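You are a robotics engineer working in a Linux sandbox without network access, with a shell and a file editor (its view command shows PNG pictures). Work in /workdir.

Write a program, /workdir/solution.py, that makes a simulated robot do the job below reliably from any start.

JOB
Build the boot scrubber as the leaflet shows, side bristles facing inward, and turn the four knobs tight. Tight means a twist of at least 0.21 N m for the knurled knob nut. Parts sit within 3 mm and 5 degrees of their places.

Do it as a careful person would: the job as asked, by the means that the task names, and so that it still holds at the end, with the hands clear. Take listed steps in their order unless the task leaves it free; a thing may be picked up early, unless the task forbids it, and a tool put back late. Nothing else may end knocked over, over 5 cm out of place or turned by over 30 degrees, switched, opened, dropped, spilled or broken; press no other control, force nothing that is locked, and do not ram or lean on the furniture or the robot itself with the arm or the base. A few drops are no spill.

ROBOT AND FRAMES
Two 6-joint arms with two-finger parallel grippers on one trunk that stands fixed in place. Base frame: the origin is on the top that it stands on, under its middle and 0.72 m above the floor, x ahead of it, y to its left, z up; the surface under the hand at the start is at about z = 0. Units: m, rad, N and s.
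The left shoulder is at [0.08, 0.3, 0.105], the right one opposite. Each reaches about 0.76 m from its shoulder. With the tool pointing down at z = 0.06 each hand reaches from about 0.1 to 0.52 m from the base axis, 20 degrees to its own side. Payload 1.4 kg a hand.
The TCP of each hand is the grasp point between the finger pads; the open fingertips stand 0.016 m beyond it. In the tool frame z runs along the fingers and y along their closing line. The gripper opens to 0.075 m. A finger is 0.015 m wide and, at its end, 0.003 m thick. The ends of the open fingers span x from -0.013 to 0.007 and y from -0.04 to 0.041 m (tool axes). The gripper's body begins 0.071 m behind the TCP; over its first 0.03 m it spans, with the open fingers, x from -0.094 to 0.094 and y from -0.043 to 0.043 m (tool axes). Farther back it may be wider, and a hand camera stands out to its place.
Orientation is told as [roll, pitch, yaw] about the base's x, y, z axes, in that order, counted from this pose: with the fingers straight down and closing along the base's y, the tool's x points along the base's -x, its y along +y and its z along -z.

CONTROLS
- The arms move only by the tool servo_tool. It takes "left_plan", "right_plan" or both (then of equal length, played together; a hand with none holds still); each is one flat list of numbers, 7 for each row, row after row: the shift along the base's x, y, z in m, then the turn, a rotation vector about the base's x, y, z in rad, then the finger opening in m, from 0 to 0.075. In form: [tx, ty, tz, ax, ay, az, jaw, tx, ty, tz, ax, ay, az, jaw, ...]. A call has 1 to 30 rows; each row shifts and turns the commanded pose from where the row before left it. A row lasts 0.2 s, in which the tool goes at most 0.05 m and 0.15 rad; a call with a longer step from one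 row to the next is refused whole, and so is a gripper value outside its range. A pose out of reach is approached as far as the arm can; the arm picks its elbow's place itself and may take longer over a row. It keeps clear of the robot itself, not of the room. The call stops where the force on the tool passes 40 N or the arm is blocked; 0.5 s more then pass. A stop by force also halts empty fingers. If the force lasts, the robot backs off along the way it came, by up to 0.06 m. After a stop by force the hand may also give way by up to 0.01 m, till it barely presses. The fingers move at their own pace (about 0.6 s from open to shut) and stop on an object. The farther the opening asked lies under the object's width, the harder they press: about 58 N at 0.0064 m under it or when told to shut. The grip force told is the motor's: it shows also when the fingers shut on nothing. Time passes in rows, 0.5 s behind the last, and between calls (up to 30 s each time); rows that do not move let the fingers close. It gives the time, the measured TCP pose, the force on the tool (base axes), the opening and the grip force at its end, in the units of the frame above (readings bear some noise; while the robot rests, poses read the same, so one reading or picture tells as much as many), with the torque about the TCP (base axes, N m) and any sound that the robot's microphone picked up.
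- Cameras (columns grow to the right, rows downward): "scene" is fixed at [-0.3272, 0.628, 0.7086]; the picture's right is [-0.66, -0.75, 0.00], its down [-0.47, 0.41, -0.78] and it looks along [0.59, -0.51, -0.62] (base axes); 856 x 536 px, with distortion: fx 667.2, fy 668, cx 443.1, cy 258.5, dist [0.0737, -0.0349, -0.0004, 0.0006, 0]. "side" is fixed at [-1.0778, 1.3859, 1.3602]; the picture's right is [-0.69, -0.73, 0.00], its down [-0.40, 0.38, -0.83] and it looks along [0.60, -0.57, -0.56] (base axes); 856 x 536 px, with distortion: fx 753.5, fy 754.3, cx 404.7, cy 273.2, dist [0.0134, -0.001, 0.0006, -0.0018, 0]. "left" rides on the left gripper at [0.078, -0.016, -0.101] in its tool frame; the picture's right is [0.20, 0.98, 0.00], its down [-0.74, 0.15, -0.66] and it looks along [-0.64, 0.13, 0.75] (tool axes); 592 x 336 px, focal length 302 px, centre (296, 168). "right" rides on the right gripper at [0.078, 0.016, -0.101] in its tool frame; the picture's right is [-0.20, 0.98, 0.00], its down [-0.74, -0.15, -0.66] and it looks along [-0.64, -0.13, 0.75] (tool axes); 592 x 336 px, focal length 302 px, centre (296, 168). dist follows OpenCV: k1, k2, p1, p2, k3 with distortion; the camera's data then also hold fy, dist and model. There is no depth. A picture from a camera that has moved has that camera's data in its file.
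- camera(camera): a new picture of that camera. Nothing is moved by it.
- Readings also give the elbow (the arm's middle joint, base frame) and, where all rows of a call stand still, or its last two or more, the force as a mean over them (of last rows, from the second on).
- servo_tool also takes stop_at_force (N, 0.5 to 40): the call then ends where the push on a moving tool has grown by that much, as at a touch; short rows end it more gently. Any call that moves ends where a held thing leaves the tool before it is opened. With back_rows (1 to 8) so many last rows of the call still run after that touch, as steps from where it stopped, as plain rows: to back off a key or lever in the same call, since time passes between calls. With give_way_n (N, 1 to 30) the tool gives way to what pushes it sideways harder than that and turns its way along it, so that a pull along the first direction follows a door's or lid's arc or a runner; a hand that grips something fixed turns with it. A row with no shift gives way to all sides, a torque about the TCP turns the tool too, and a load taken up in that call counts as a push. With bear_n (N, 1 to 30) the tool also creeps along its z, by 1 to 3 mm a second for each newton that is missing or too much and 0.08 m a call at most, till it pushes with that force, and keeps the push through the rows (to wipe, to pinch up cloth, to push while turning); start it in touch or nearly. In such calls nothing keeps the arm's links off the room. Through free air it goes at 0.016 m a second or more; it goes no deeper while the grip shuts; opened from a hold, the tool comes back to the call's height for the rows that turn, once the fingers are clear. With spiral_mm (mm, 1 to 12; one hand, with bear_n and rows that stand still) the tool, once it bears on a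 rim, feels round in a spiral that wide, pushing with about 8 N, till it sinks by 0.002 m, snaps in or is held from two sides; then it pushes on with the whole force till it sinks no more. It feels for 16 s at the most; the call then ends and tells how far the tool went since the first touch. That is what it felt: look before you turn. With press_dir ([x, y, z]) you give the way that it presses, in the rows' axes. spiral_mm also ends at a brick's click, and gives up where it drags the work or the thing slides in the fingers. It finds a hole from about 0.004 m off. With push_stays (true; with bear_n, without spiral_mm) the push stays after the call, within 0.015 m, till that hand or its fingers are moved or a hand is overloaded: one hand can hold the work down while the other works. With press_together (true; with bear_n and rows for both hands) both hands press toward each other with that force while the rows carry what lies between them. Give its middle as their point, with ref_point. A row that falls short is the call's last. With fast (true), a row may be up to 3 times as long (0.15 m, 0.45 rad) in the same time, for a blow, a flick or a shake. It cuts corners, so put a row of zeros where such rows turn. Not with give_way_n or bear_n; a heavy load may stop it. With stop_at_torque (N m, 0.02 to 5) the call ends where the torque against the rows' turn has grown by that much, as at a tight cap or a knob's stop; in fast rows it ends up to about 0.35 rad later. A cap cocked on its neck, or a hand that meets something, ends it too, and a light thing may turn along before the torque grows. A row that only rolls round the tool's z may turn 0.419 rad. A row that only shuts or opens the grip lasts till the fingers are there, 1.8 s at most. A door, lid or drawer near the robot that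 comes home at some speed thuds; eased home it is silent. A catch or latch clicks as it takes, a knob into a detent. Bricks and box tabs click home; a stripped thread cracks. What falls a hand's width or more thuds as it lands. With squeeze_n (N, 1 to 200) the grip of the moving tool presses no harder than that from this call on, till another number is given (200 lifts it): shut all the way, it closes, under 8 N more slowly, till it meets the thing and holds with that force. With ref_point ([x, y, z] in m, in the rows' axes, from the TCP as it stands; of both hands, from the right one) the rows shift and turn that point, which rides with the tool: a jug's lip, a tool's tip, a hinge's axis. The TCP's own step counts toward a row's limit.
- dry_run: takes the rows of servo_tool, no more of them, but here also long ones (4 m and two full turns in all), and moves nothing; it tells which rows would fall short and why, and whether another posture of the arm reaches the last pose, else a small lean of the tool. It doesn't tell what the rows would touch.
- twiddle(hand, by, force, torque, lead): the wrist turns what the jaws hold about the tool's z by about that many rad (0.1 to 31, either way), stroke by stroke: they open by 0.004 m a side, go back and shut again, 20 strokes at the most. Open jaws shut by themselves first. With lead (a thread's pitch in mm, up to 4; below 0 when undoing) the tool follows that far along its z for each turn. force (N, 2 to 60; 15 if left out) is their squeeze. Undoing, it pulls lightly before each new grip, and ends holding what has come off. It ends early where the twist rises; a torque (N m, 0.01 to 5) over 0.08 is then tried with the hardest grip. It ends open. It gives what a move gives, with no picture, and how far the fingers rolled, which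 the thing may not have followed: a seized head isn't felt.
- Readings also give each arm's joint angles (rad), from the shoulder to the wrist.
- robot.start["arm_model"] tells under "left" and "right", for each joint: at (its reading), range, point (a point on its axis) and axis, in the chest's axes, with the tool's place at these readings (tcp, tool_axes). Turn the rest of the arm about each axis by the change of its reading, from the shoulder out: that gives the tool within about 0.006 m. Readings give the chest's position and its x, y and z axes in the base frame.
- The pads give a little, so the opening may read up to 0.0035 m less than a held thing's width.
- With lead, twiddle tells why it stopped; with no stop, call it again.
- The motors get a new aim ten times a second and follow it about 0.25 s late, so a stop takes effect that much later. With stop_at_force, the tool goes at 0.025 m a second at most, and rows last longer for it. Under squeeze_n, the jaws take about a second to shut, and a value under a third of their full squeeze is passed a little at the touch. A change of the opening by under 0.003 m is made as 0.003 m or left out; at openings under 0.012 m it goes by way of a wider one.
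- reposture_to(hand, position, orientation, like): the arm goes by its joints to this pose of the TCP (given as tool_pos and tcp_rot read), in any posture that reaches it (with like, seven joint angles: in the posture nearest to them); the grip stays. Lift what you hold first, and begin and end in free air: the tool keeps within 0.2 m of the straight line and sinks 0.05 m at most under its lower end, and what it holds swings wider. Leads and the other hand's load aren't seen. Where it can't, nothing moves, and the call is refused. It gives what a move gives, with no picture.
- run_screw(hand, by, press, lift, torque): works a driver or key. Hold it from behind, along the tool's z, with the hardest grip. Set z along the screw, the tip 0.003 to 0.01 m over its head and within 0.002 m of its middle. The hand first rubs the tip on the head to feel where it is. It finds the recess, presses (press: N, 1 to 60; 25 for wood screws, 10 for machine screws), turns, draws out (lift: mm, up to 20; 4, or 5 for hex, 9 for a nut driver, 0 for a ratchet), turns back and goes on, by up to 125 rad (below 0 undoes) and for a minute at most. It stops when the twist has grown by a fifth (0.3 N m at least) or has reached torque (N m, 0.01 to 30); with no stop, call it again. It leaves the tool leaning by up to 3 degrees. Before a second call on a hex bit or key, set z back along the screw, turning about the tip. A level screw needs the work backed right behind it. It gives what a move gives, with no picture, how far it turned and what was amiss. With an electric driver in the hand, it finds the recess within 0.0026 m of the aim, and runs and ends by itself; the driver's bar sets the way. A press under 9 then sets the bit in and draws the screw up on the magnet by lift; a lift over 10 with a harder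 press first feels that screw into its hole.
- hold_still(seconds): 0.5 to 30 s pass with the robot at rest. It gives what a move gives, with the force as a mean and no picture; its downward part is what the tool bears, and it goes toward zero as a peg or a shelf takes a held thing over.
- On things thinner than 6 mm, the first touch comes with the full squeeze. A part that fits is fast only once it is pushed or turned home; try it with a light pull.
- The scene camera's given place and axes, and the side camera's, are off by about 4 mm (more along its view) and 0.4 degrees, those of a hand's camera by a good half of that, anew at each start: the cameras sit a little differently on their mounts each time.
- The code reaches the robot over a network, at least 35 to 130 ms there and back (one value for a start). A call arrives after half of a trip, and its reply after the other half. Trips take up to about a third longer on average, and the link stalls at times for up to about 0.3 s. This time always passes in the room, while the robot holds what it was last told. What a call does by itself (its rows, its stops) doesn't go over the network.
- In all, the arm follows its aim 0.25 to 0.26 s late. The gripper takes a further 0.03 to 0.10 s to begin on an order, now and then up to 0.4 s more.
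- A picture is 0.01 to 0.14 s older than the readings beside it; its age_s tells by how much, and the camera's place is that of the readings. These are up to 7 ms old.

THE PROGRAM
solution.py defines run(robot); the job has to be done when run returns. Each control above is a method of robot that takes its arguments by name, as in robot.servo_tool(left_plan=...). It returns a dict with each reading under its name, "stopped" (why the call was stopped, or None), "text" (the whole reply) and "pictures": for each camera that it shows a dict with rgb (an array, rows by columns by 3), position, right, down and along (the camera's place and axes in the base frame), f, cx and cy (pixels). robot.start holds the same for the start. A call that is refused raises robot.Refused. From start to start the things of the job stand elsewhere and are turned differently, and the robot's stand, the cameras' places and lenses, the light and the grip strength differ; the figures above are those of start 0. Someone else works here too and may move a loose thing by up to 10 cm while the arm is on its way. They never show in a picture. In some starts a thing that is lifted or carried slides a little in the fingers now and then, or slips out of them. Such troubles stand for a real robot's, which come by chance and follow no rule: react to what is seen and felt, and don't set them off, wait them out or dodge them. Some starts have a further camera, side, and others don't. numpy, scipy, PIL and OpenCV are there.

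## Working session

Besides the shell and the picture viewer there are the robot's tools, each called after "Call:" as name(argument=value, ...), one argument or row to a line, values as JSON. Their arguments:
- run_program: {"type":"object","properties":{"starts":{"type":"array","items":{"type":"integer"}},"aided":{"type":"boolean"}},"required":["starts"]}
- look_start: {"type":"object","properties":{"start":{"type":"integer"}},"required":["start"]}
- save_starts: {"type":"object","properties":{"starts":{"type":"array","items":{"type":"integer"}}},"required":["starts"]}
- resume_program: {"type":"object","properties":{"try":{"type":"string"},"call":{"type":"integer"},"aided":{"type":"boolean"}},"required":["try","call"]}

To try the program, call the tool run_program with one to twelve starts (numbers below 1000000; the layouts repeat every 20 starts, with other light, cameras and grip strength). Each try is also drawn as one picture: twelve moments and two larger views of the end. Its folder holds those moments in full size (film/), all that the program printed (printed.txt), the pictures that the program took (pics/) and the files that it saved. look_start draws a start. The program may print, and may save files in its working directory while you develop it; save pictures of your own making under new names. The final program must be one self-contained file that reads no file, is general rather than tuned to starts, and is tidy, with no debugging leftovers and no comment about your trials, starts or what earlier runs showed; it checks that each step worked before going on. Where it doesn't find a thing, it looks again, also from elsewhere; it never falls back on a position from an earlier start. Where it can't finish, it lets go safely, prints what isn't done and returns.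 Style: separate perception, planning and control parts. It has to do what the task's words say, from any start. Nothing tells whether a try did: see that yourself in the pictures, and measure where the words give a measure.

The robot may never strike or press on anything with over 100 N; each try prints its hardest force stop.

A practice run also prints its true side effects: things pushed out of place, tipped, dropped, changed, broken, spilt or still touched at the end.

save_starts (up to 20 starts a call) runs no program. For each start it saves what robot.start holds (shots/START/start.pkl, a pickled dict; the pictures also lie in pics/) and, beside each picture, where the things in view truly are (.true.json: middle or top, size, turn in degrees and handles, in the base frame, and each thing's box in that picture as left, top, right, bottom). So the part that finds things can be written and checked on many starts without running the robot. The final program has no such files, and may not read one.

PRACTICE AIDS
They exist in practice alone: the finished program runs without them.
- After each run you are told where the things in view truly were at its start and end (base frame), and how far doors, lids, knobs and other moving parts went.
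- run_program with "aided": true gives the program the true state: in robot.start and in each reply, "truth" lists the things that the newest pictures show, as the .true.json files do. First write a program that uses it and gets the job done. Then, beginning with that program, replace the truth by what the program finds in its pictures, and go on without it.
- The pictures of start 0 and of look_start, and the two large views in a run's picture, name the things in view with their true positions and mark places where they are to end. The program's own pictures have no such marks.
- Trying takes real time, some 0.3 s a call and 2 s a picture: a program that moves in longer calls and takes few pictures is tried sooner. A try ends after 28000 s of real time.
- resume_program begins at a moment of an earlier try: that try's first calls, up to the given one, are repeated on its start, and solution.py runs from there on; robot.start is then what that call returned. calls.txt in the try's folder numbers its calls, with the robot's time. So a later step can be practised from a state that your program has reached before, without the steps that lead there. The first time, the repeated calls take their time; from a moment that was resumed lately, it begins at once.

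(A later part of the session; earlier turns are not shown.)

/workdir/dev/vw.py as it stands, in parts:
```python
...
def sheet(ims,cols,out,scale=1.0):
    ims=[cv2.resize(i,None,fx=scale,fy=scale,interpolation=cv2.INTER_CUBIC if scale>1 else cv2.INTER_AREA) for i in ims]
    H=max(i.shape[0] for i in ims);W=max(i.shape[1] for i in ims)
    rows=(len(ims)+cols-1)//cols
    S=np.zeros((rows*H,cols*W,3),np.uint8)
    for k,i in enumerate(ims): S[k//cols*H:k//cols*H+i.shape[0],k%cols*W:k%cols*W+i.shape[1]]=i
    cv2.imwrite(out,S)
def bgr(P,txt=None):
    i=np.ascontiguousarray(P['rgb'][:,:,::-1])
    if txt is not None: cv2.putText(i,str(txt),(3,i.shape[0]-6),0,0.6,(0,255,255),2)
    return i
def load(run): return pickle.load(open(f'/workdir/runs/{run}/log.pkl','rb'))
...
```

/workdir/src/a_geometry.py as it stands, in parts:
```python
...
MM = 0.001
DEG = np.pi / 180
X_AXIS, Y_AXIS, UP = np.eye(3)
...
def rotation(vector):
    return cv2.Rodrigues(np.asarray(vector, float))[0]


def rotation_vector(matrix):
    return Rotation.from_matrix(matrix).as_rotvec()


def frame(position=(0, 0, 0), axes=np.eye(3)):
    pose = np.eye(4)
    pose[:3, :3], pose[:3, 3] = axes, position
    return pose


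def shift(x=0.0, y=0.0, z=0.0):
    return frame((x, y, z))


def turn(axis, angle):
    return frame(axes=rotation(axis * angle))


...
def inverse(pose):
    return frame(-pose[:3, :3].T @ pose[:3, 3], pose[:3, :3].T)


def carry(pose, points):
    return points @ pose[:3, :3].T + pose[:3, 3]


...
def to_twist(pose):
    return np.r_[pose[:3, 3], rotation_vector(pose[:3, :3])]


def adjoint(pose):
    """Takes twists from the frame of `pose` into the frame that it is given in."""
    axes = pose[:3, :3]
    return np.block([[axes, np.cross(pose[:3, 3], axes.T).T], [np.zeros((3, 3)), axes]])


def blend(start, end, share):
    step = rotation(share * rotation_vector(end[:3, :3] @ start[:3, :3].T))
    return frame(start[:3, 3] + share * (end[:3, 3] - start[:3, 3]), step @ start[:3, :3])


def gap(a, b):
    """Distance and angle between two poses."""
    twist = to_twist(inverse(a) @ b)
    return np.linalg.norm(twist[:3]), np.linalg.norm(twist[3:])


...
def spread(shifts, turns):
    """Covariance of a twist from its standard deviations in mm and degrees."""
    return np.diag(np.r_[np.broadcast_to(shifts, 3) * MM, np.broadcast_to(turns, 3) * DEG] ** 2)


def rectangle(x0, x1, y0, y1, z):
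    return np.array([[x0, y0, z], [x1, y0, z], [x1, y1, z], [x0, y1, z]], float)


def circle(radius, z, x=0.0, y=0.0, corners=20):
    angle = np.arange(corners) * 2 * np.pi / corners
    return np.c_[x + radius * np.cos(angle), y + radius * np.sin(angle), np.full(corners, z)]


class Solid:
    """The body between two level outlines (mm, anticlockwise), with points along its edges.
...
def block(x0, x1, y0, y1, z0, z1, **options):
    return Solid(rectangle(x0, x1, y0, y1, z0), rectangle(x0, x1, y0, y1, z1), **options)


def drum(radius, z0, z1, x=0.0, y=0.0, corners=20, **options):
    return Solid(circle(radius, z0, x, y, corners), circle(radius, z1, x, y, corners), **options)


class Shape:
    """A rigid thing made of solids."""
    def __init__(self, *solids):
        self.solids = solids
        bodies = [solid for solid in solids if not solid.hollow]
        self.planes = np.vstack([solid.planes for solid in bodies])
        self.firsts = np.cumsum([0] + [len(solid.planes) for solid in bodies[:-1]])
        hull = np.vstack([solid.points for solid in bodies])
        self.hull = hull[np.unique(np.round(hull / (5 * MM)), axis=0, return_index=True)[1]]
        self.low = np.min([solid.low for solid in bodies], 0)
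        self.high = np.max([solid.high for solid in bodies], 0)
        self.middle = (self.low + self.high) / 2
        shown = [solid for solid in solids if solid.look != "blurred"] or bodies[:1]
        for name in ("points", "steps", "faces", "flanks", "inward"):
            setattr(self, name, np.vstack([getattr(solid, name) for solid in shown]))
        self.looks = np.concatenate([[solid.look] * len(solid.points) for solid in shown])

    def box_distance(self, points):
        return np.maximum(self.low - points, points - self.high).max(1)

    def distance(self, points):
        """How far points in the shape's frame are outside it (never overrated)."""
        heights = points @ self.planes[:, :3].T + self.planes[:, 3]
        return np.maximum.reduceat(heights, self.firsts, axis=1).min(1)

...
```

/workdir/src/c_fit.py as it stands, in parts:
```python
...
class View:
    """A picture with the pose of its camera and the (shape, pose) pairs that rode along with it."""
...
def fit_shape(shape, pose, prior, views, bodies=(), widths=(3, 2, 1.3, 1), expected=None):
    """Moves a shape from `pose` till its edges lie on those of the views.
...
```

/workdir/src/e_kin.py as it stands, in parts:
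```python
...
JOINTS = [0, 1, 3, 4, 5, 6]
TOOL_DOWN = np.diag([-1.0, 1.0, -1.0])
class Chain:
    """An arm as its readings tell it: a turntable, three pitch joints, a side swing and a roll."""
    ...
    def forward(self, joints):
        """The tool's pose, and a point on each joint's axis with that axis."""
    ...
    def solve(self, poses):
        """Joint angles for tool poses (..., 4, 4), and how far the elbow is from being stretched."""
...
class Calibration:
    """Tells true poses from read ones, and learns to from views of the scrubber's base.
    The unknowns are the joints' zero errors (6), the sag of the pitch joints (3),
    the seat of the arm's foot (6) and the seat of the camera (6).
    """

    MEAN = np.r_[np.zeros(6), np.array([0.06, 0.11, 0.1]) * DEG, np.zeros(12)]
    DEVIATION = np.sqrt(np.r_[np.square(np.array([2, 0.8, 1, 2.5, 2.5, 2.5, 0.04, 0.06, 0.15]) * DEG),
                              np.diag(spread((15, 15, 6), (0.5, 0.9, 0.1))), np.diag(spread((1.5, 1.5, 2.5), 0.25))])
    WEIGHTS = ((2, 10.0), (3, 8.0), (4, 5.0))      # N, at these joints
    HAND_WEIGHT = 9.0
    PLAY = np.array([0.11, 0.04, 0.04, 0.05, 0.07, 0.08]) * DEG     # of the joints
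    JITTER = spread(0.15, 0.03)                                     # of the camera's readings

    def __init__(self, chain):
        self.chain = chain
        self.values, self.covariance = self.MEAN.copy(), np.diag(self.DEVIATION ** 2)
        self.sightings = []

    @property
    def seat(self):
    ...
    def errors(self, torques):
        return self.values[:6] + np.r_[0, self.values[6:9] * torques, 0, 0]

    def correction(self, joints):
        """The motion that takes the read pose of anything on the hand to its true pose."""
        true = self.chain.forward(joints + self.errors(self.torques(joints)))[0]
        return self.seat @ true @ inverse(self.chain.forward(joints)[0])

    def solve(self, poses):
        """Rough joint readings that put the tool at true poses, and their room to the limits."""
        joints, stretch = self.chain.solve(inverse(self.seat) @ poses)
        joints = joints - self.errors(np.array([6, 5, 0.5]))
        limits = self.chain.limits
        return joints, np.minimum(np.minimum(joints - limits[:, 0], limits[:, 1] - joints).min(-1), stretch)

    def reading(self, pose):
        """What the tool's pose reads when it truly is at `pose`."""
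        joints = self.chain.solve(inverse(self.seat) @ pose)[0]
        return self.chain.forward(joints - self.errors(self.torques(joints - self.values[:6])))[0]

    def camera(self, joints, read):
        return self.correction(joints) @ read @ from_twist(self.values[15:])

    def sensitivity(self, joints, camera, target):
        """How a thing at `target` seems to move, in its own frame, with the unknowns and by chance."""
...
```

View /workdir/v/a.png

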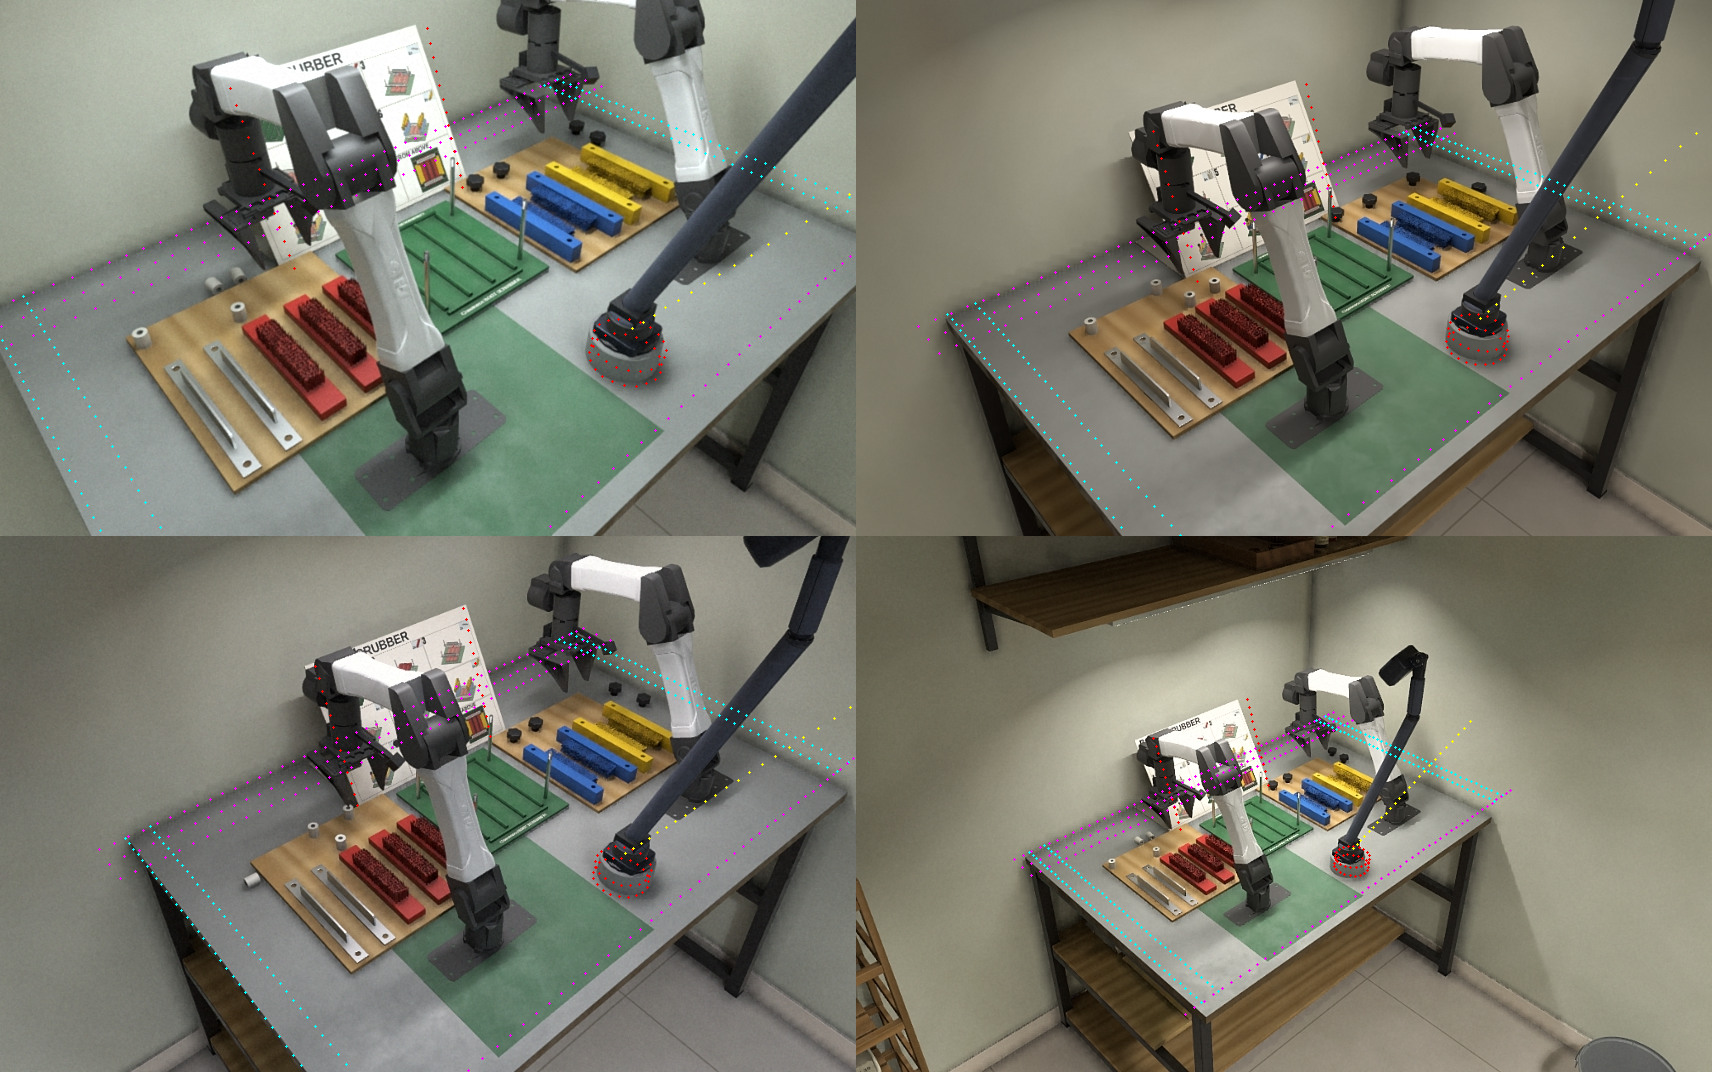

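```bash
cd /workdir; cat > src/b_shapes.py <<'E'
# =============================================================================
# Shapes of the kit, the hand and the room (mm)
# =============================================================================

STUDS = [(x, y) for x in (85, -85) for y in (-100, 100)]
STUD_TOP = 128.4
PLATE_TOP = 12
RIB_TOP = 18

BASE = Shape(
    block(-129.6, 129.6, -124.4, 124.4, 0, 10.8, spacing=5),
    *[Solid(rectangle(-101, 101, y - 4.7, y + 4.7, PLATE_TOP), rectangle(-101, 101, y - 2.1, y + 2.1, RIB_TOP), "relief", 5)
      for y in (-75, -25, 25, 75)],
    *[Solid(rectangle(*sorted((s * 105.3, s * 112.4)), -81, 81, PLATE_TOP),
            rectangle(*sorted((s * 107.9, s * 112.9)), -81, 81, 19.5), "relief", 5) for s in (-1, 1)],
    *[drum(3.8, PLATE_TOP, STUD_TOP, x, y, corners=16) for x, y in STUDS])
SOLE_BRUSH = Shape(block(-104.8, 104.8, -19.7, 19.7, 0, 14.8), block(-70, 70, -17, 17, 14.8, 40, look="blurred"))
SCRAPER_BAR = Shape(block(-114, 114, -11.9, 11.9, 0, 3.4), block(-71.6, 71.6, -1.5, 1.5, 3.4, 28),
                    drum(5, 0, 3.4, -100, look="opening"), drum(5, 0, 3.4, 100, look="opening"))
SLEEVE = Shape(drum(10.1, 0, 24.1, corners=24), drum(4.5, 0, 24.1, look="bore"))
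SIDE_BRUSH = Shape(block(-103, 103, -12, 12, 0, 32), block(-65, 65, 12, 40, 4, 28, look="blurred"),
                   drum(4.9, 0, 32, -85, look="bore"), drum(4.9, 0, 32, 85, look="bore"))
KNOB = Shape(drum(16.3, 13.6, 25.7, corners=24, look="dark"), drum(8.5, 0, 13.6, look="dark"))

FINGERS = [Shape(Solid(rectangle(-72, 7, *sorted((0, s * 25)), -70), rectangle(-7, 7, *sorted((0, s * 3)), 16)),
                 Solid(rectangle(-94, 7, *sorted((0, s * 25)), -72), rectangle(-70, 6, *sorted((0, s * 22)), -52)))
           for s in (-1, 1)]
PALM = Shape(block(-94, 9, -42, 42, -98, -69), drum(30, -200, -98, x=-44), block(-14, 80, -22, 22, -130, -112))
CAMERA = Shape(block(-17, 17, -17, 17, -32, 1))
WRIST_MOTOR = Shape(block(-80, -28, -32, 32, -35, 32))

LEAFLET = Shape(Solid(rectangle(156, 330, -195, 210, 0), rectangle(245, 330, -195, 210, 310), spacing=10))
MAST = Shape(drum(52, 0, 45, spacing=10), drum(45, 45, 105, spacing=10),
             Solid(circle(28, 100), circle(28, 600, x=-180), spacing=10))
ARM_FOOT = Shape(drum(45, 0, 170, spacing=10), block(-38, 38, -102, 102, 0, 4, spacing=10))
BENCH = np.array([[-0.12, -0.64], [0.61, 0.64]])
BOARD_TOP = 9 * MM


def fingers(tool, opening):
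    return [(shape, tool @ shift(y=s * opening / 2)) for s, shape in zip((-1, 1), FINGERS)]


def clearance(movers, bodies, limit=0.03):
    """The least distance, up to a limit, between two lists of (shape, pose) pairs."""
    for (first, first_pose), (second, second_pose) in itertools.product(movers, bodies):
        relative = inverse(second_pose) @ first_pose
        if second.box_distance(carry(relative, first.middle[None]))[0] > first.radius + limit:
            continue
        for shape, points in ((second, carry(relative, first.hull)), (first, carry(inverse(relative), second.hull))):
            points = points[shape.box_distance(points) < limit]
            if len(points):
                limit = min(limit, shape.distance(points).min())
    return limit


E
python - <<'E'
s=open('/workdir/src/a_geometry.py').read()
s=s.replace("        self.middle = (self.low + self.high) / 2\n","        self.middle, self.radius = (self.low + self.high) / 2, np.linalg.norm(self.high - self.low) / 2\n")
open('/workdir/src/a_geometry.py','w').write(s)
s=open('/workdir/src/e_kin.py').read()
s=s.replace('''    def reading(self, pose):''','''    def tool(self, joints):
        """The tool's rough true pose at these readings: the inverse of `solve`."""
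        return self.seat @ self.chain.forward(joints + self.errors(self.USUAL_TORQUES))[0]

    def reading(self, pose):''').replace("self.errors(np.array([6, 5, 0.5]))","self.errors(self.USUAL_TORQUES)").replace("    HAND_WEIGHT = 9.0\n","    HAND_WEIGHT = 9.0\n    USUAL_TORQUES = np.array([6, 5, 0.5])\n")
open('/workdir/src/e_kin.py','w').write(s)
E
cat > src/h_arm.py <<'E'
# =============================================================================
# Control of one arm
# =============================================================================

OPEN = 0.075


def camera_pose(picture):
    axes = np.transpose([picture["right"], picture["down"], picture["along"]])
    return frame(picture["position"], Rotation.from_matrix(axes).as_matrix())


class Link:
    """The robot with its newest readings."""

    def __init__(self, robot):
        self.robot, self.readings = robot, robot.start

    def call(self, name, **arguments):
        self.readings = getattr(self.robot, name)(**arguments)
        return self.readings

    def picture(self, camera):
        return self.robot.camera(camera=camera)["pictures"][camera]


class Arm:
    """Moves one tool through true poses and takes its camera's pictures."""

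    ROWS_A_CALL = 30

    def __init__(self, link, side):
        self.link, self.side = link, side
        start = link.robot.start
        self.calibration = Calibration(Chain(start["arm_model"][side], np.array(start["chest position"])))
        self.mount = inverse(self.read_pose) @ camera_pose(start["pictures"][side])
        self.jaw = OPEN
        self.aim = None         # the read pose that the tool is pressing towards, if something is in its way

    def reading(self, name):
        return np.array(self.link.readings[f"{self.side}_{name}"])

    @property
    def joints(self):
        return self.reading("joint angles")[JOINTS]

    @property
    def read_pose(self):
        return frame(self.reading("tool_pos"), Rotation.from_euler("xyz", self.reading("tcp_rot")).as_matrix() @ TOOL_DOWN)

    @property
    def pose(self):
        return self.calibration.correction(self.joints) @ self.read_pose

    @property
    def opening(self):
        return float(self.reading("opening"))

    def play(self, rows, **options):
        """Sends rows of (shift, turn, jaw), and tells why they were stopped, if they were."""
        for first in range(0, len(rows), self.ROWS_A_CALL):
            plan = [float(value) for row in rows[first:first + self.ROWS_A_CALL] for value in row]
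            reply = self.link.call("servo_tool", **{f"{self.side}_plan": plan}, **options)
            if reply["stopped"] or "out of reach" in reply["text"]:
                return reply["stopped"] or "out of reach"
        return None

    def rows(self, poses, step=0.04, swing=0.13):
        """Rows that go through true poses, easing in and out."""
        path = [self.calibration.reading(self.pose) if self.aim is None else self.aim]
        path += [self.calibration.reading(pose) for pose in poses]
        lengths = [np.max(np.divide(gap(a, b), (step, swing))) + 1e-6 for a, b in zip(path, path[1:])]
        marks = np.r_[0, np.cumsum(lengths)]
        for count in itertools.count(1):
            paces = np.minimum(np.minimum(np.arange(count) + 1, count - np.arange(count)) * 0.4, 1)
            if paces.sum() >= marks[-1]:
                break
        places = np.interp(np.cumsum(paces) / paces.sum() * marks[-1], marks, np.arange(len(marks)))
        stops = path[:1] + [blend(path[int(p)], path[min(int(p) + 1, len(poses))], p % 1) for p in places]
        return [[*(b[:3, 3] - a[:3, 3]), *rotation_vector(b[:3, :3] @ a[:3, :3].T), self.jaw] for a, b in zip(stops, stops[1:])]

    def move(self, *poses, step=0.04, swing=0.13, rest=0, pressing=False, **options):
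        """Goes through true poses. With `pressing`, the tool isn't expected to get to the last one."""
        stop = self.play(self.rows(poses, step, swing) + [[0] * 6 + [self.jaw]] * rest, **options)
        self.aim = self.calibration.reading(poses[-1]) if pressing and not stop else None
        return stop

    def grip(self, jaw, **options):
        self.jaw = float(np.clip(jaw, 0, OPEN))
        return self.play([[0] * 6 + [self.jaw]], **options)

    def look(self):
        picture = self.link.picture(self.side)
        tool = self.pose
        view = View(picture, self.calibration.camera(self.joints, camera_pose(picture)),
                    [*fingers(tool, self.opening), (PALM, tool)])
        return view


E
cat > dev/harness.py <<'E'

# ---- development harness (not part of the final program) ----
import pickle, time, traceback, os
np.set_printoptions(linewidth=200, suppress=True, precision=3)
SC = np.array([MM] * 3 + [DEG] * 3)
_LOG = []
def note(*a):
    with open('notes.txt', 'a') as f: print(f'[{REC.n:4d} {REC.clock:6.1f}]', *a, file=f)
def strip(r):
    r = dict(r)
    if 'pictures' in r: r['pictures'] = {c: {k: v for k, v in P.items() if k != 'rgb'} for c, P in r['pictures'].items()}
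    return r
class Recorder:
    def __init__(s, robot):
        global REC
        REC = s; s.robot = robot; s.start = robot.start; s.Refused = robot.Refused; s.n = 0; s.clock = 0
        s.f = open('rec.pkl', 'wb'); pickle.dump(('start', {}, strip(robot.start)), s.f); s.f.flush()
    def __getattr__(s, name):
        def call(**kw):
            s.n += 1
            try: r = getattr(s.robot, name)(**kw)
            except s.Refused as e:
                pickle.dump((name, kw, dict(refused=str(e))), s.f); s.f.flush(); note('REFUSED', e); raise
            s.clock = r.get('clock', s.clock)
            pickle.dump((name, kw, strip(r)), s.f); s.f.flush()
            return r
        return call
E
cat > dev/build.sh <<'E'
#!/bin/bash
# build.sh [extra files...] : concatenates the sources (+ harness and extras) into solution.py
cd /workdir
if [ $# -eq 0 ]; then cat src/[a-z]_*.py > solution.py; else cat src/[a-z]_*.py dev/harness.py "${@/#/dev/}" > solution.py; fi
python -m py_compile solution.py && wc -l solution.py
E
chmod +x dev/build.sh
cat > dev/x_common.py <<'E'
def tool_at(p, yaw=0, tilt=0):
    return frame(p, rotation(UP * yaw * DEG) @ rotation(-Y_AXIS * tilt * DEG) @ TOOL_DOWN)
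def setup(robot, s=0):
    link = Link(Recorder(robot)); cal = pickle.load(open('/workdir/dev/cal.pkl', 'rb'))
    arms = [Arm(link, h) for h in ('left', 'right')]
    for a in arms: a.calibration.values = cal[s, a.side]
    return link, arms
def goq(a, T, **kw):
    q, room = a.calibration.solve(T); assert room > 0, (T, room)
    q0 = a.joints
    return a.move(*[a.calibration.tool(q0 + (q - q0) * t) for t in np.linspace(0, 1, 9)[1:-1]], T, **kw)
def err(a, T):
    P = a.pose
    return np.r_[P[:3, 3] - T[:3, 3], rotation_vector(P[:3, :3] @ T[:3, :3].T)] / SC
def settle(a, T, n=4):
    for i in range(n):
        a.move(T); e = err(a, T)
        if np.abs(e[:3]).max() < .5 and np.abs(e[3:]).max() < .3: break
    note('settled', i + 1, e)
def state(a, tag=''):
    r = a.link.readings
    note(tag, 'pos', a.pose[:3, 3] / MM, 'open', a.opening, 'grip', a.reading('finger_force'), 'F', a.reading('wrist_force'), 'M', a.reading('wrist_torque'), r['stopped'], r['text'].split('clock')[0][:400])
E
cat > dev/x1.py <<'E'
def run(robot):
    link, (L, R) = setup(robot)
    a = R
    goq(L, tool_at([0.3, 0.36, 0.2], 0, 25))
    goq(a, tool_at([0.33, -0.25, 0.2], 0, 25))
    T = tool_at([0.41, -0.042, 0.165], 36, 30)
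    goq(a, T); note('arrive', err(a, T))
    for k in range(3): link.call('hold_still', seconds=0.5); note('wait', err(a, T))
    for ax, name in ((np.array([-.59, .81, 0]), 'side'), (np.array([.81, .59, 0]), 'radial'), (UP, 'up')):
        P0 = a.pose; c = 0; out = []
        for d in [1] * 7 + [-1] * 14 + [1] * 7:
            a.play([[*(ax * d * MM), 0, 0, 0, OPEN]]); c += d
            out.append((c, round(float((a.pose - P0)[:3, 3] @ ax / MM), 1), round(float(a.reading('wrist_force') @ ax), 1)))
        note(name, out)
    rng = np.random.default_rng(0)
    for k in range(6):
        T2 = shift(*rng.normal(0, 2 * MM, 3)) @ T @ frame(axes=rotation(rng.normal(0, .7 * DEG, 3)))
        note('new', err(a, T2))
        for i in range(5): a.move(T2); note('   ', err(a, T2))
    # side brush: across the bristles
    goq(a, tool_at([0.3, -0.17, 0.19], 0, 25))
    G = tool_at([0.28, -0.124, 0.009 + 0.028])
    a.grip(0.066); goq(a, shift(z=0.06) @ G); settle(a, shift(z=0.06) @ G); a.look()
    a.move(G, step=0.015, stop_at_force=12); state(a, 'down'); a.look()
    for f in (5, 15, 200):
        a.grip(0, squeeze_n=f); state(a, f'shut {f}'); a.look()
    a.move(shift(z=0.05) @ G, step=0.015); state(a, 'lift'); a.look()
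    a.move(G, step=0.015); a.grip(0.066); a.move(shift(z=0.08) @ G)
    # sole brush: by its bristles, then by its back
    a = L
    G = tool_at([0.28, 0.233, 0.009 + 0.038])
    a.grip(0.055); goq(a, shift(z=0.05) @ G); settle(a, shift(z=0.05) @ G); a.look()
    a.move(G, step=0.015, stop_at_force=12); state(a, 'down'); a.look()
    for f in (5, 15, 200):
        a.grip(0, squeeze_n=f); state(a, f'shut {f}'); a.look()
    a.move(shift(z=0.03) @ G, step=0.015); state(a, 'lift'); a.look()
    a.move(G, step=0.015); a.grip(0.055); a.move(shift(z=-0.015) @ G, step=0.015); a.grip(0); state(a, 'back'); a.look()
    a.move(shift(z=0.03) @ G, step=0.015); state(a, 'lift'); a.look()
    a.move(shift(z=-0.015) @ G, step=0.015); a.grip(0.055); a.move(shift(z=0.08) @ G)
E
dev/build.sh x_common.py x1.py
```

```text
717 solution.py
```

Call:
run_program(
  starts=[0],
  aided=true,
)

```text
start 0: the program ran to its end; ended at 140 s after 165 calls; force stops 0; side effects: none; picture: runs/007_start0/film.png
truly, at the start (base frame, m): scrubber base middle [0.325, 0.058, 0.064], turned -90.0 degrees; red sole brush middle [0.28, 0.233, 0.029], turned -90.0 degrees; red sole brush middle [0.28, 0.301, 0.029], turned -90.0 degrees; red sole brush middle [0.28, 0.369, 0.029], turned -90.0 degrees; scraper bar middle [0.28, 0.434, 0.023], turned 0.0 degrees; scraper bar middle [0.28, 0.49, 0.023], turned 0.0 degrees; spacer sleeve middle [0.509, 0.372, 0.009], turned 93.0 degrees; spacer sleeve middle [0.507, 0.333, 0.009], turned -98.0 degrees; spacer sleeve middle [0.416, 0.376, 0.021], turned 26.0 degrees; spacer sleeve middle [0.457, 0.503, 0.021], turned -119.0 degrees; blue side brush middle [0.28, -0.124, 0.025], turned -90.0 degrees; blue side brush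 middle [0.28, -0.204, 0.025], turned 90.0 degrees; yellow side brush middle [0.28, -0.284, 0.025], turned -90.0 degrees; yellow side brush middle [0.28, -0.364, 0.025], turned 90.0 degrees; knurled knob nut middle [0.445, -0.132, 0.022], turned -90.0 degrees; knurled knob nut middle [0.445, -0.202, 0.022], turned -90.0 degrees
truly, at the end (base frame, m): scrubber base middle [0.325, 0.058, 0.064], turned -90.0 degrees; red sole brush middle [0.283, 0.232, 0.029], turned -89.0 degrees; red sole brush middle [0.28, 0.301, 0.029], turned -90.0 degrees; red sole brush middle [0.28, 0.369, 0.029], turned -90.0 degrees; scraper bar middle [0.28, 0.434, 0.023], turned 0.0 degrees; scraper bar middle [0.28, 0.49, 0.023], turned 0.0 degrees; spacer sleeve middle [0.509, 0.372, 0.009], turned 93.0 degrees; spacer sleeve middle [0.507, 0.333, 0.009], turned -98.0 degrees; spacer sleeve middle [0.416, 0.376, 0.021], turned 26.0 degrees; spacer sleeve middle [0.457, 0.503, 0.021], turned -119.0 degrees; blue side brush middle [0.28, -0.124, 0.025], turned -90.0 degrees; blue side brush middle [0.28, -0.204, 0.025], turned 90.0 degrees; yellow side brush middle [0.28, -0.284, 0.025], turned -90.0 degrees; yellow side brush middle [0.28, -0.364, 0.025], turned 90.0 degrees; knurled knob nut middle [0.445, -0.132, 0.022], turned -90.0 degrees; knurled knob nut middle [0.445, -0.202, 0.022], turned -90.0 degrees
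```

```bash
cd /workdir; cut -c1-700 runs/007_start0/notes.txt; cd dev; cat > rec.py <<'E'
from core import *
import glob,os
def rundir(r): return r if os.path.isdir(r) else glob.glob(f'/workdir/runs/{r}*')[0]
def calls(run):
    run=rundir(run); out=[]
    with open(run+'/rec.pkl','rb') as f:
        while True:
            try: out.append(pickle.load(f))
            except EOFError: break
    files=sorted(glob.glob(run+'/pics/*.png'),key=lambda x:int(os.path.basename(x).split('_')[0])); files=[x for x in files if not os.path.basename(x).startswith('000')]; k=0
    for i,(n,kw,r) in enumerate(out):
        for c,P in r.get('pictures',{}).items():
            if i==0: P['file']=f'{run}/pics/000_{c}.png'
            elif k<len(files): P['file']=files[k]; k+=1
    return out
def pic(P): return dict(P,rgb=cv2.imread(P['file'])[:,:,::-1])
def pics(run): return [(i,pic(P)) for i,(n,kw,r) in enumerate(calls(run)) if i for P in r.get('pictures',{}).values()]
if __name__=='__main__':
    P=pics(sys.argv[1]); a=sys.argv[2:]
    if len(a)==1 and '-' in a[0]: lo,hi=map(int,a[0].split('-')); P=[p for p in P if lo<=p[0]<=hi]
    elif a: P=[p for p in P if str(p[0]) in a]
    print([i for i,_ in P]); sheet([bgr(p,i) for i,p in P],3 if len(P)<=9 else 4,'/workdir/v/a.png',1 if len(P)<=9 else .7)
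E
python rec.py 007
```

```text
[   3    5.8] arrive [-0.366 -1.494  0.263  0.051 -0.093 -0.189]
[   4    6.8] wait [-0.245 -1.392  0.555  0.119 -0.185 -0.191]
[   5    7.8] wait [-0.291 -1.381  0.55   0.122 -0.183 -0.188]
[   6    8.9] wait [-0.281 -1.28   0.648  0.122 -0.183 -0.188]
[  34   30.1] side [(1, 1.1, -0.3), (2, 2.9, -0.2), (3, 4.2, 0.0), (4, 4.9, -0.9), (5, 6.7, 0.1), (6, 7.1, -0.5), (7, 8.3, -0.3), (6, 7.7, 0.1), (5, 7.0, 0.3), (4, 6.8, 0.5), (3, 5.5, 0.7), (2, 3.9, 0.5), (1, 3.3, 0.2), (0, 2.9, -0.0), (-1, 1.2, 1.7), (-2, 0.4, 0.5), (-3, 0.1, -0.0), (-4, -1.5, 1.5), (-5, -1.8, 0.6), (-6, -3.6, 0.0), (-7, -4.0, 0.7), (-6, -3.7, 0.2), (-5, -3.5, 0.9), (-4, -2.5, -0.7), (-3, -1.5, -0.4), (-2, -0.4, 0.1), (-1, 0.2, 0.9), (0, 2.3, 0.9)]
[  62   51.2] radial [(1, 0.1, -1.2), (2, 1.1, -1.2), (3, 2.8, -5.9), (4, 3.3, -2.4), (5, 4.9, -1.4), (6, 6.2, -6.1), (7, 7.3, -2.7), (6, 6.9, 0.3), (5, 6.9, 0.9), (4, 5.9, 4.3), (3, 4.4, 2.4), (2, 2.4, 1.9), (1, 2.4, 2.3), (0, 1.0, 5.9), (-1, 0.3, 1.6), (-2, -1.5, 1.4), (-3, -2.1, 1.8), (-4, -3.5, 2.9), (-5, -4.5, -1.1), (-6, -5.4, 2.1), (-7, -6.1, 0.9), (-6, -6.1, 1.4), (-5, -5.9, -1.2), (-4, -5.4, -3.1), (-3, -3.3, -1.5), (-2, -3.2, -1.9), (-1, -1.4, -2.1), (0, -0.6, -2.1)]
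[  90   72.5] up [(1, 0.5, -1.5), (2, 1.0, -0.5), (3, 3.3, 1.1), (4, 4.0, -1.7), (5, 4.9, -0.1), (6, 5.7, -2.0), (7, 6.8, -3.3), (6, 6.5, 1.4), (5, 6.1, 0.4), (4, 3.5, 0.1), (3, 3.5, 0.8), (2, 1.5, 1.4), (1, 0.8, 0.8), (0, -0.2, 1.1), (-1, -1.9, 1.0), (-2, -3.5, 1.7), (-3, -3.9, 2.4), (-4, -4.5, 0.9), (-5, -6.0, 1.0), (-6, -7.3, 1.3), (-7, -8.5, 0.1), (-6, -8.6, -1.5), (-5, -7.7, -0.6), (-4, -6.9, -0.8), (-3, -5.8, -1.0), (-2, -5.0, -0.8), (-1, -2.3, 1.1), (0, -1.4, 0.3)]
[  90   72.5] new [ 0.28   0.935 -1.744 -0.063  0.304  0.354]
[  91   73.2]     [-0.079  0.617 -0.947 -0.163 -0.143  0.157]
[  92   74.0]     [-0.286  0.351 -0.633 -0.155 -0.143  0.157]
[  93   74.8]     [-0.75  -0.799  1.529  0.023  0.147 -0.271]
[  94   75.5]     [ 0.39   0.105  0.355  0.167 -0.175 -0.098]
[  95   76.3]     [ 0.095  0.297  0.455  0.244 -0.118 -0.04 ]
[  95   76.3] new [-2.261 -1.862  3.143 -0.372 -0.486 -0.718]
[  96   77.0]     [-1.958  0.88  -0.01  -0.145 -0.004  0.112]
[  97   77.8]     [ 0.851 -0.678 -0.119 -0.13   0.005  0.058]
[  98   78.6]     [ 0.861  0.041  0.361 -0.058 -0.084  0.059]
[  99   79.3]     [0.855 0.164 0.474 0.134 0.071 0.09 ]
[ 100   80.1]     [-1.089 -0.005 -2.04  -0.211  0.308 -0.145]
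[ 100   80.1] new [ 6.169  2.327 -0.956  0.183  0.528 -0.176]
[ 101   80.8]     [ 0.683 -0.5   -0.581  0.093  0.238 -0.144]
[ 102   81.6]     [-0.018  0.327 -0.695  0.046 -0.098  0.002]
[ 103   82.4]     [ 0.057  0.014 -0.699  0.042 -0.093  0.002]
[ 104   83.1]     [ 0.061  0.113 -0.701  0.042 -0.093  0.002]
[ 105   83.9]     [ 0.114 -0.211  3.24   0.004 -0.126 -0.088]
[ 105   83.9] new [-5.359 -2.733  1.006  0.79   0.55   1.056]
[ 106   84.7]     [-1.624 -1.274  0.184  0.139 -0.197  0.169]
[ 107   85.4]     [ 1.237  0.833  1.477 -0.043  0.023  0.157]
[ 108   86.2]     [ 0.218  0.477 -2.976 -0.162  0.294 -0.183]
[ 109   86.9]     [ 0.041 -0.214 -0.703 -0.158  0.296 -0.18 ]
[ 110   87.7]     [ 1.006 -0.722  1.429  0.025 -0.214 -0.01 ]
[ 110   87.7] new [ 0.022  1.175  2.659 -0.972 -1.116 -0.897]
[ 111   88.5]     [-1.353  1.49  -0.389 -0.045 -0.374  0.228]
[ 112   89.2]     [-1.061 -0.141  1.368  0.225 -0.009  0.032]
[ 113   90.0]     [-0.724 -0.034  1.085  0.147 -0.073 -0.028]
[ 114   90.8]     [ 0.116  0.325 -0.164 -0.094  0.245  0.086]
[ 115   91.5]     [ 1.129  0.184 -0.412  0.163  0.088 -0.025]
[ 115   91.5] new [ 4.955  0.791 -1.581  1.12   0.197  0.568]
[ 116   92.4]     [ 0.911 -1.564 -2.235 -0.218  0.145  0.07 ]
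[ 117   93.2]     [ 0.051  0.314  0.482 -0.086 -0.04   0.13 ]
[ 118   93.9]     [ 0.233  0.744  0.151  0.125 -0.098 -0.125]
[ 119   94.7]     [ 0.194  0.329 -0.429  0.088 -0.049 -0.128]
[ 120   95.5]     [ 0.194  0.329 -0.429  0.088 -0.049 -0.128]
[ 127  103.1] settled 4 [ 0.447  0.686  1.249  0.135 -0.049  0.188]
[ 129  106.2] down pos [ 281.187 -123.521   39.396] open 0.0661 grip 0.0 F [0.4 0.1 0.7] M [-0.02  0.   -0.03] None 
[ 131  108.5] shut 5 pos [ 280.223 -123.758   37.695] open 0.0518 grip 6.0 F [-0.3  0.   0.1] M [ 0.01 -0.02  0.  ] None 
[ 133  109.8] shut 15 pos [ 280.218 -123.857   37.699] open 0.0518 grip 16.2 F [-1.2  0.5  0.1] M [0.03 0.01 0.02] None 
[ 135  111.2] shut 200 pos [ 280.313 -123.962   37.698] open 0.0514 grip 56.7 F [-0.8  0.1  0.5] M [0.01 0.01 0.  ] None 
[ 137  112.8] lift pos [ 280.207 -124.307   82.594] open 0.0514 grip 56.1 F [-1.3 -1.1 -3.9] M [ 0.04 -0.07 -0.02] None 
[ 144  120.2] settled 1 [ 0.072 -0.149 -0.424  0.102 -0.011  0.109]
[ 146  123.0] down pos [279.481 233.465  46.602] open 0.0549 grip 0.1 F [-0.2 -0.7 -0.9] M [-0.01  0.01  0.08] None 
[ 148  126.1] shut 5 pos [279.579 233.362  46.202] open 0.0297 grip 6.0 F [0.1 0.  0.1] M [ 0.    0.01 -0.04] None 
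[ 150  126.9] shut 15 pos [279.482 233.26   46.206] open 0.0297 grip 16.9 F [-0.2 -0.3  0.1] M [0.01 0.03 0.03] None 
[ 152  127.7] shut 200 pos [279.473 233.268  46.198] open 0.0294 grip 56.8 F [ 0.5  0.2 -0.3] M [0.01 0.03 0.  ] None 
[ 154  129.1] lift pos [280.309 233.047  73.653] open 0.0294 grip 56.4 F [ 3.3 -2.1  0.9] M [ 0.07  0.01 -0.04] None 
[ 159  134.2] back pos [279.844 232.78   32.976] open 0.0392 grip 58.1 F [ 1.4 -0.2  1. ] M [-0.01  0.04  0.01] None 
[ 161  135.8] lift pos [278.834 233.413  72.517] open 0.0392 grip 58.0 F [ 3.2 -0.6 -0.7] M [-0.04 -0.07 -0.03] None 
[128, 130, 132, 134, 136, 138, 145, 147, 149, 151, 153, 155, 160, 162]
```

View /workdir/v/a.png

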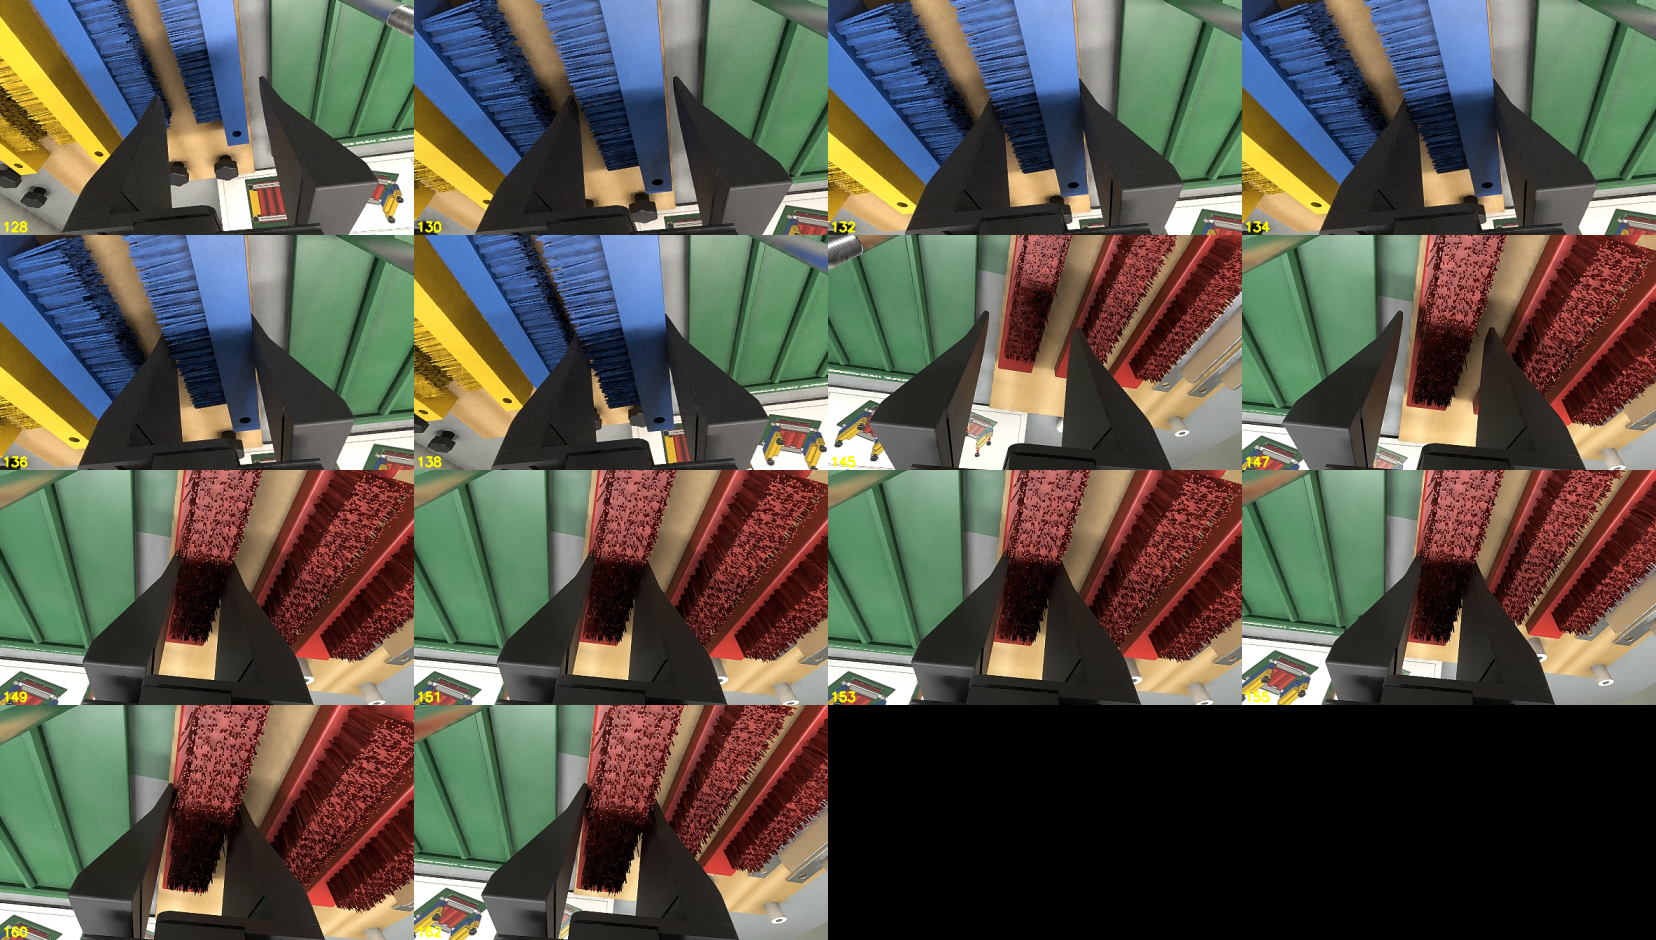

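```bash
cd /workdir; sed -i 's/block(-70, 70, -17, 17, 14.8, 40, look="blurred")/block(-70, 70, -16, 16, 14.8, 40, look="blurred")/' src/b_shapes.py
cat >> dev/x_common.py <<'E'
B0 = shift(0.325, 0.058, 0)
def locate(a, shape, P, prior=spread((3, 3, 1.5), (0.5, 0.5, 2))):
    v = a.look(); f = fit_shape(shape, P, prior, [v], widths=(5, 3, 2, 1.3, 1))
    note('locate', round(f.support, 2), round(f.amount), to_twist(inverse(P) @ f.pose) / SC); return f.pose
def inhand(a, shape, held, bodies=(), base=True):
    """held: thing in the tool frame. Returns (held, true pose of the thing by the base in this picture)"""
    v = a.look(); T = a.pose; A = adjoint(inverse(held))
    f = fit_shape(shape, T @ held, A @ spread((2, 1, 2), (0.4, 3, 0.4)) @ A.T, [v], [(BASE, B0)] if base else [], widths=(4, 3, 2, 1.3, 1, 1))
    note('inhand', round(f.support, 2), round(f.amount), to_twist(inverse(held) @ inverse(T) @ f.pose) / SC)
    P = f.pose
    if base:
        v.riders.append((shape, f.pose))
        b = fit_shape(BASE, B0, a.calibration.sensitivity(a.joints, v.pose, B0)[1] + spread(.7, .1), [v], bodies, widths=(3, 2, 1.3, 1, 1))
        P = B0 @ inverse(b.pose) @ f.pose
        note('   base', round(b.support, 2), round(b.amount), 'shift at thing', (P - f.pose)[:3, 3] / MM)
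    return inverse(T) @ f.pose, P
def upright(P, target):
    """pose of a round thing at target, upright, with the least turn from P"""
    z = P[:3, 2]; return frame(target, rotation(np.cross(z, UP)) @ P[:3, :3])
def align(a, shape, held, target, n=4, tol=.4):
    for i in range(n):
        held, P = inhand(a, shape, held); e = (P[:3, 3] - target) / MM; note('align', e, P[:2, 2] / DEG)
        goal = upright(P, target) @ inverse(P) @ a.pose
        if np.hypot(*e[:2]) < tol or i == n - 1: break
        a.move(goal)
    return held, goal
E
cat > dev/x2.py <<'E'
def run(robot):
    link, (L, R) = setup(robot)
    a = L
    goq(R, tool_at([0.33, -0.25, 0.2], 0, 25))
    goq(a, tool_at([0.38, 0.376, 0.12], 0, 25))
    P = shift(0.416, 0.376, 0.009); G = tool_at([0, 0, 0.012], 12, 20) @ shift(z=-0.011)
    a.grip(0.045); goq(a, P @ G @ shift(z=-0.035)); P = locate(a, SLEEVE, P); P = frame(P[:3, 3])
    a.move(P @ G, step=0.015); settle(a, P @ G, 2); P = locate(a, SLEEVE, P); held = inverse(a.pose) @ P
    a.grip(0, squeeze_n=25); state(a, 'shut')
    a.move(shift(z=0.06) @ a.pose, step=0.02); held, _ = inhand(a, SLEEVE, held, base=False)
    stud = np.array([0.41, 0.158, 0.1284])
    T = frame(stud + [0, 0, 0.006]) @ turn(UP, -35 * DEG) @ inverse(held)
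    goq(a, shift(-0.02, 0.04, 0.015) @ T); a.move(T)
    held, T = align(a, SLEEVE, held, stud + [0, 0, 0.004])
    for off in ((0, 0), (0, 1), (0, -1), (1, 0), (-1, 0), (0, 2), (2, 0), (0, -3)):
        T1 = shift(off[0] * MM, off[1] * MM) @ T
        a.move(T1); a.move(T1); e0 = err(a, T)
        a.move(shift(z=-0.014) @ T1, step=0.004, pressing=True)
        note('peck', off, 'from', e0[:3], 'to', err(a, T)[:3], a.reading('wrist_force'))
        a.move(T1, step=0.006)
    held, T = align(a, SLEEVE, held, stud + [0, 0, 0.004])
    for off in ((0, 2), (-2.5, 0)):
        T1 = shift(off[0] * MM, off[1] * MM) @ T
        a.move(T1); a.move(T1); note('from', err(a, T)[:3])
        a.play([[0] * 6 + [0]] * 2, bear_n=6, spiral_mm=4, press_dir=[0, 0, -1]); note('spiral', err(a, T)); state(a)
        inhand(a, SLEEVE, held)
        if off[0] == 0: a.move(shift(z=T[2, 3] - a.pose[2, 3]) @ a.pose, step=0.01); held, T = align(a, SLEEVE, held, stud + [0, 0, 0.004])
    if err(a, T)[2] < -8:
        a.move(shift(z=0.062 - a.pose[2, 3]) @ a.pose, step=0.012); state(a, 'down'); a.look()
        a.grip(0.035); state(a, 'let go'); a.look()
        a.move(shift(-0.03, 0.012, 0.01) @ a.pose); a.look()
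    a.move(shift(z=0.15 - a.pose[2, 3]) @ a.pose); goq(a, tool_at([0.3, 0.36, 0.2], 0, 25))
    # knob with a vertical tool
    a = R
    P = shift(0.445, -0.132, 0.009); G = tool_at([0, 0, 0.02], 24, 0) @ shift(z=-0.009)
    a.grip(0.055); goq(a, shift(z=0.05) @ P @ G); P = locate(a, KNOB, P); P = frame(P[:3, 3])
    a.move(P @ G, step=0.015); settle(a, P @ G, 2); P = locate(a, KNOB, P); held = inverse(a.pose) @ P
    a.grip(0, squeeze_n=25); state(a, 'shut')
    a.move(shift(z=0.06) @ a.pose, step=0.02); held, _ = inhand(a, KNOB, held, base=False)
    stud = np.array([0.24, -0.042, 0.1284])
    T = frame(stud + [0, 0, 0.004]) @ turn(UP, 70 * DEG) @ inverse(held)
    note(a.calibration.solve(T))
    goq(a, shift(0.0, -0.04, 0.0) @ T); a.move(T)
    held, T = align(a, KNOB, held, stud + [0, 0, 0.003])
    a.move(shift(z=-0.01) @ T, step=0.004, pressing=True); note('press', err(a, T)); state(a); inhand(a, KNOB, held)
    for k in range(3):
        a.play([[0, 0, -0.00008, 0, 0, -0.14, 0]] * 6); note('turn', err(a, T)); state(a)
    inhand(a, KNOB, held)
    a.grip(0.045); a.look(); note(link.robot.camera(camera='scene').get('truth'))
    for k in range(4):
        link.call('twiddle', hand='right', by=25, force=15, lead=1.25); note('twiddle', err(a, T)); state(a); note(link.readings['text'][:600]); a.look()
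E
dev/build.sh x_common.py x2.py
```

```text
755 solution.py
```

Call:
run_program(
  starts=[0],
  aided=true,
)

```text
start 0: the program ran to its end; ended at 132 s after 110 calls; force stops 0; side effects: none; picture: runs/008_start0/film.png
truly, at the start (base frame, m): scrubber base middle [0.325, 0.058, 0.064], turned -90.0 degrees; red sole brush middle [0.28, 0.233, 0.029], turned -90.0 degrees; red sole brush middle [0.28, 0.301, 0.029], turned -90.0 degrees; red sole brush middle [0.28, 0.369, 0.029], turned -90.0 degrees; scraper bar middle [0.28, 0.434, 0.023], turned 0.0 degrees; scraper bar middle [0.28, 0.49, 0.023], turned 0.0 degrees; spacer sleeve middle [0.509, 0.372, 0.009], turned 93.0 degrees; spacer sleeve middle [0.507, 0.333, 0.009], turned -98.0 degrees; spacer sleeve middle [0.416, 0.376, 0.021], turned 26.0 degrees; spacer sleeve middle [0.457, 0.503, 0.021], turned -119.0 degrees; blue side brush middle [0.28, -0.124, 0.025], turned -90.0 degrees; blue side brush middle [0.28, -0.204, 0.025], turned 90.0 degrees; yellow side brush middle [0.28, -0.284, 0.025], turned -90.0 degrees; yellow side brush middle [0.28, -0.364, 0.025], turned 90.0 degrees; knurled knob nut middle [0.445, -0.132, 0.022], turned -90.0 degrees; knurled knob nut middle [0.445, -0.202, 0.022], turned -90.0 degrees
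truly, at the end (base frame, m): scrubber base middle [0.325, 0.058, 0.064], turned -90.0 degrees; red sole brush middle [0.28, 0.233, 0.029], turned -90.0 degrees; red sole brush middle [0.28, 0.301, 0.029], turned -90.0 degrees; red sole brush middle [0.28, 0.369, 0.029], turned -90.0 degrees; scraper bar middle [0.28, 0.434, 0.023], turned 0.0 degrees; scraper bar middle [0.28, 0.49, 0.023], turned 0.0 degrees; spacer sleeve middle [0.509, 0.372, 0.009], turned 93.0 degrees; spacer sleeve middle [0.507, 0.333, 0.009], turned -98.0 degrees; spacer sleeve middle [0.41, 0.158, 0.022], turned -6.0 degrees; spacer sleeve middle [0.457, 0.503, 0.021], turned -119.0 degrees; blue side brush middle [0.28, -0.124, 0.025], turned -90.0 degrees; blue side brush middle [0.28, -0.204, 0.025], turned 90.0 degrees; yellow side brush middle [0.28, -0.284, 0.025], turned -90.0 degrees; yellow side brush middle [0.28, -0.364, 0.025], turned 90.0 degrees; knurled knob nut middle [0.284, 0.009, 0.026], turned 88.0 degrees; knurled knob nut middle [0.445, -0.202, 0.022], turned -90.0 degrees
```

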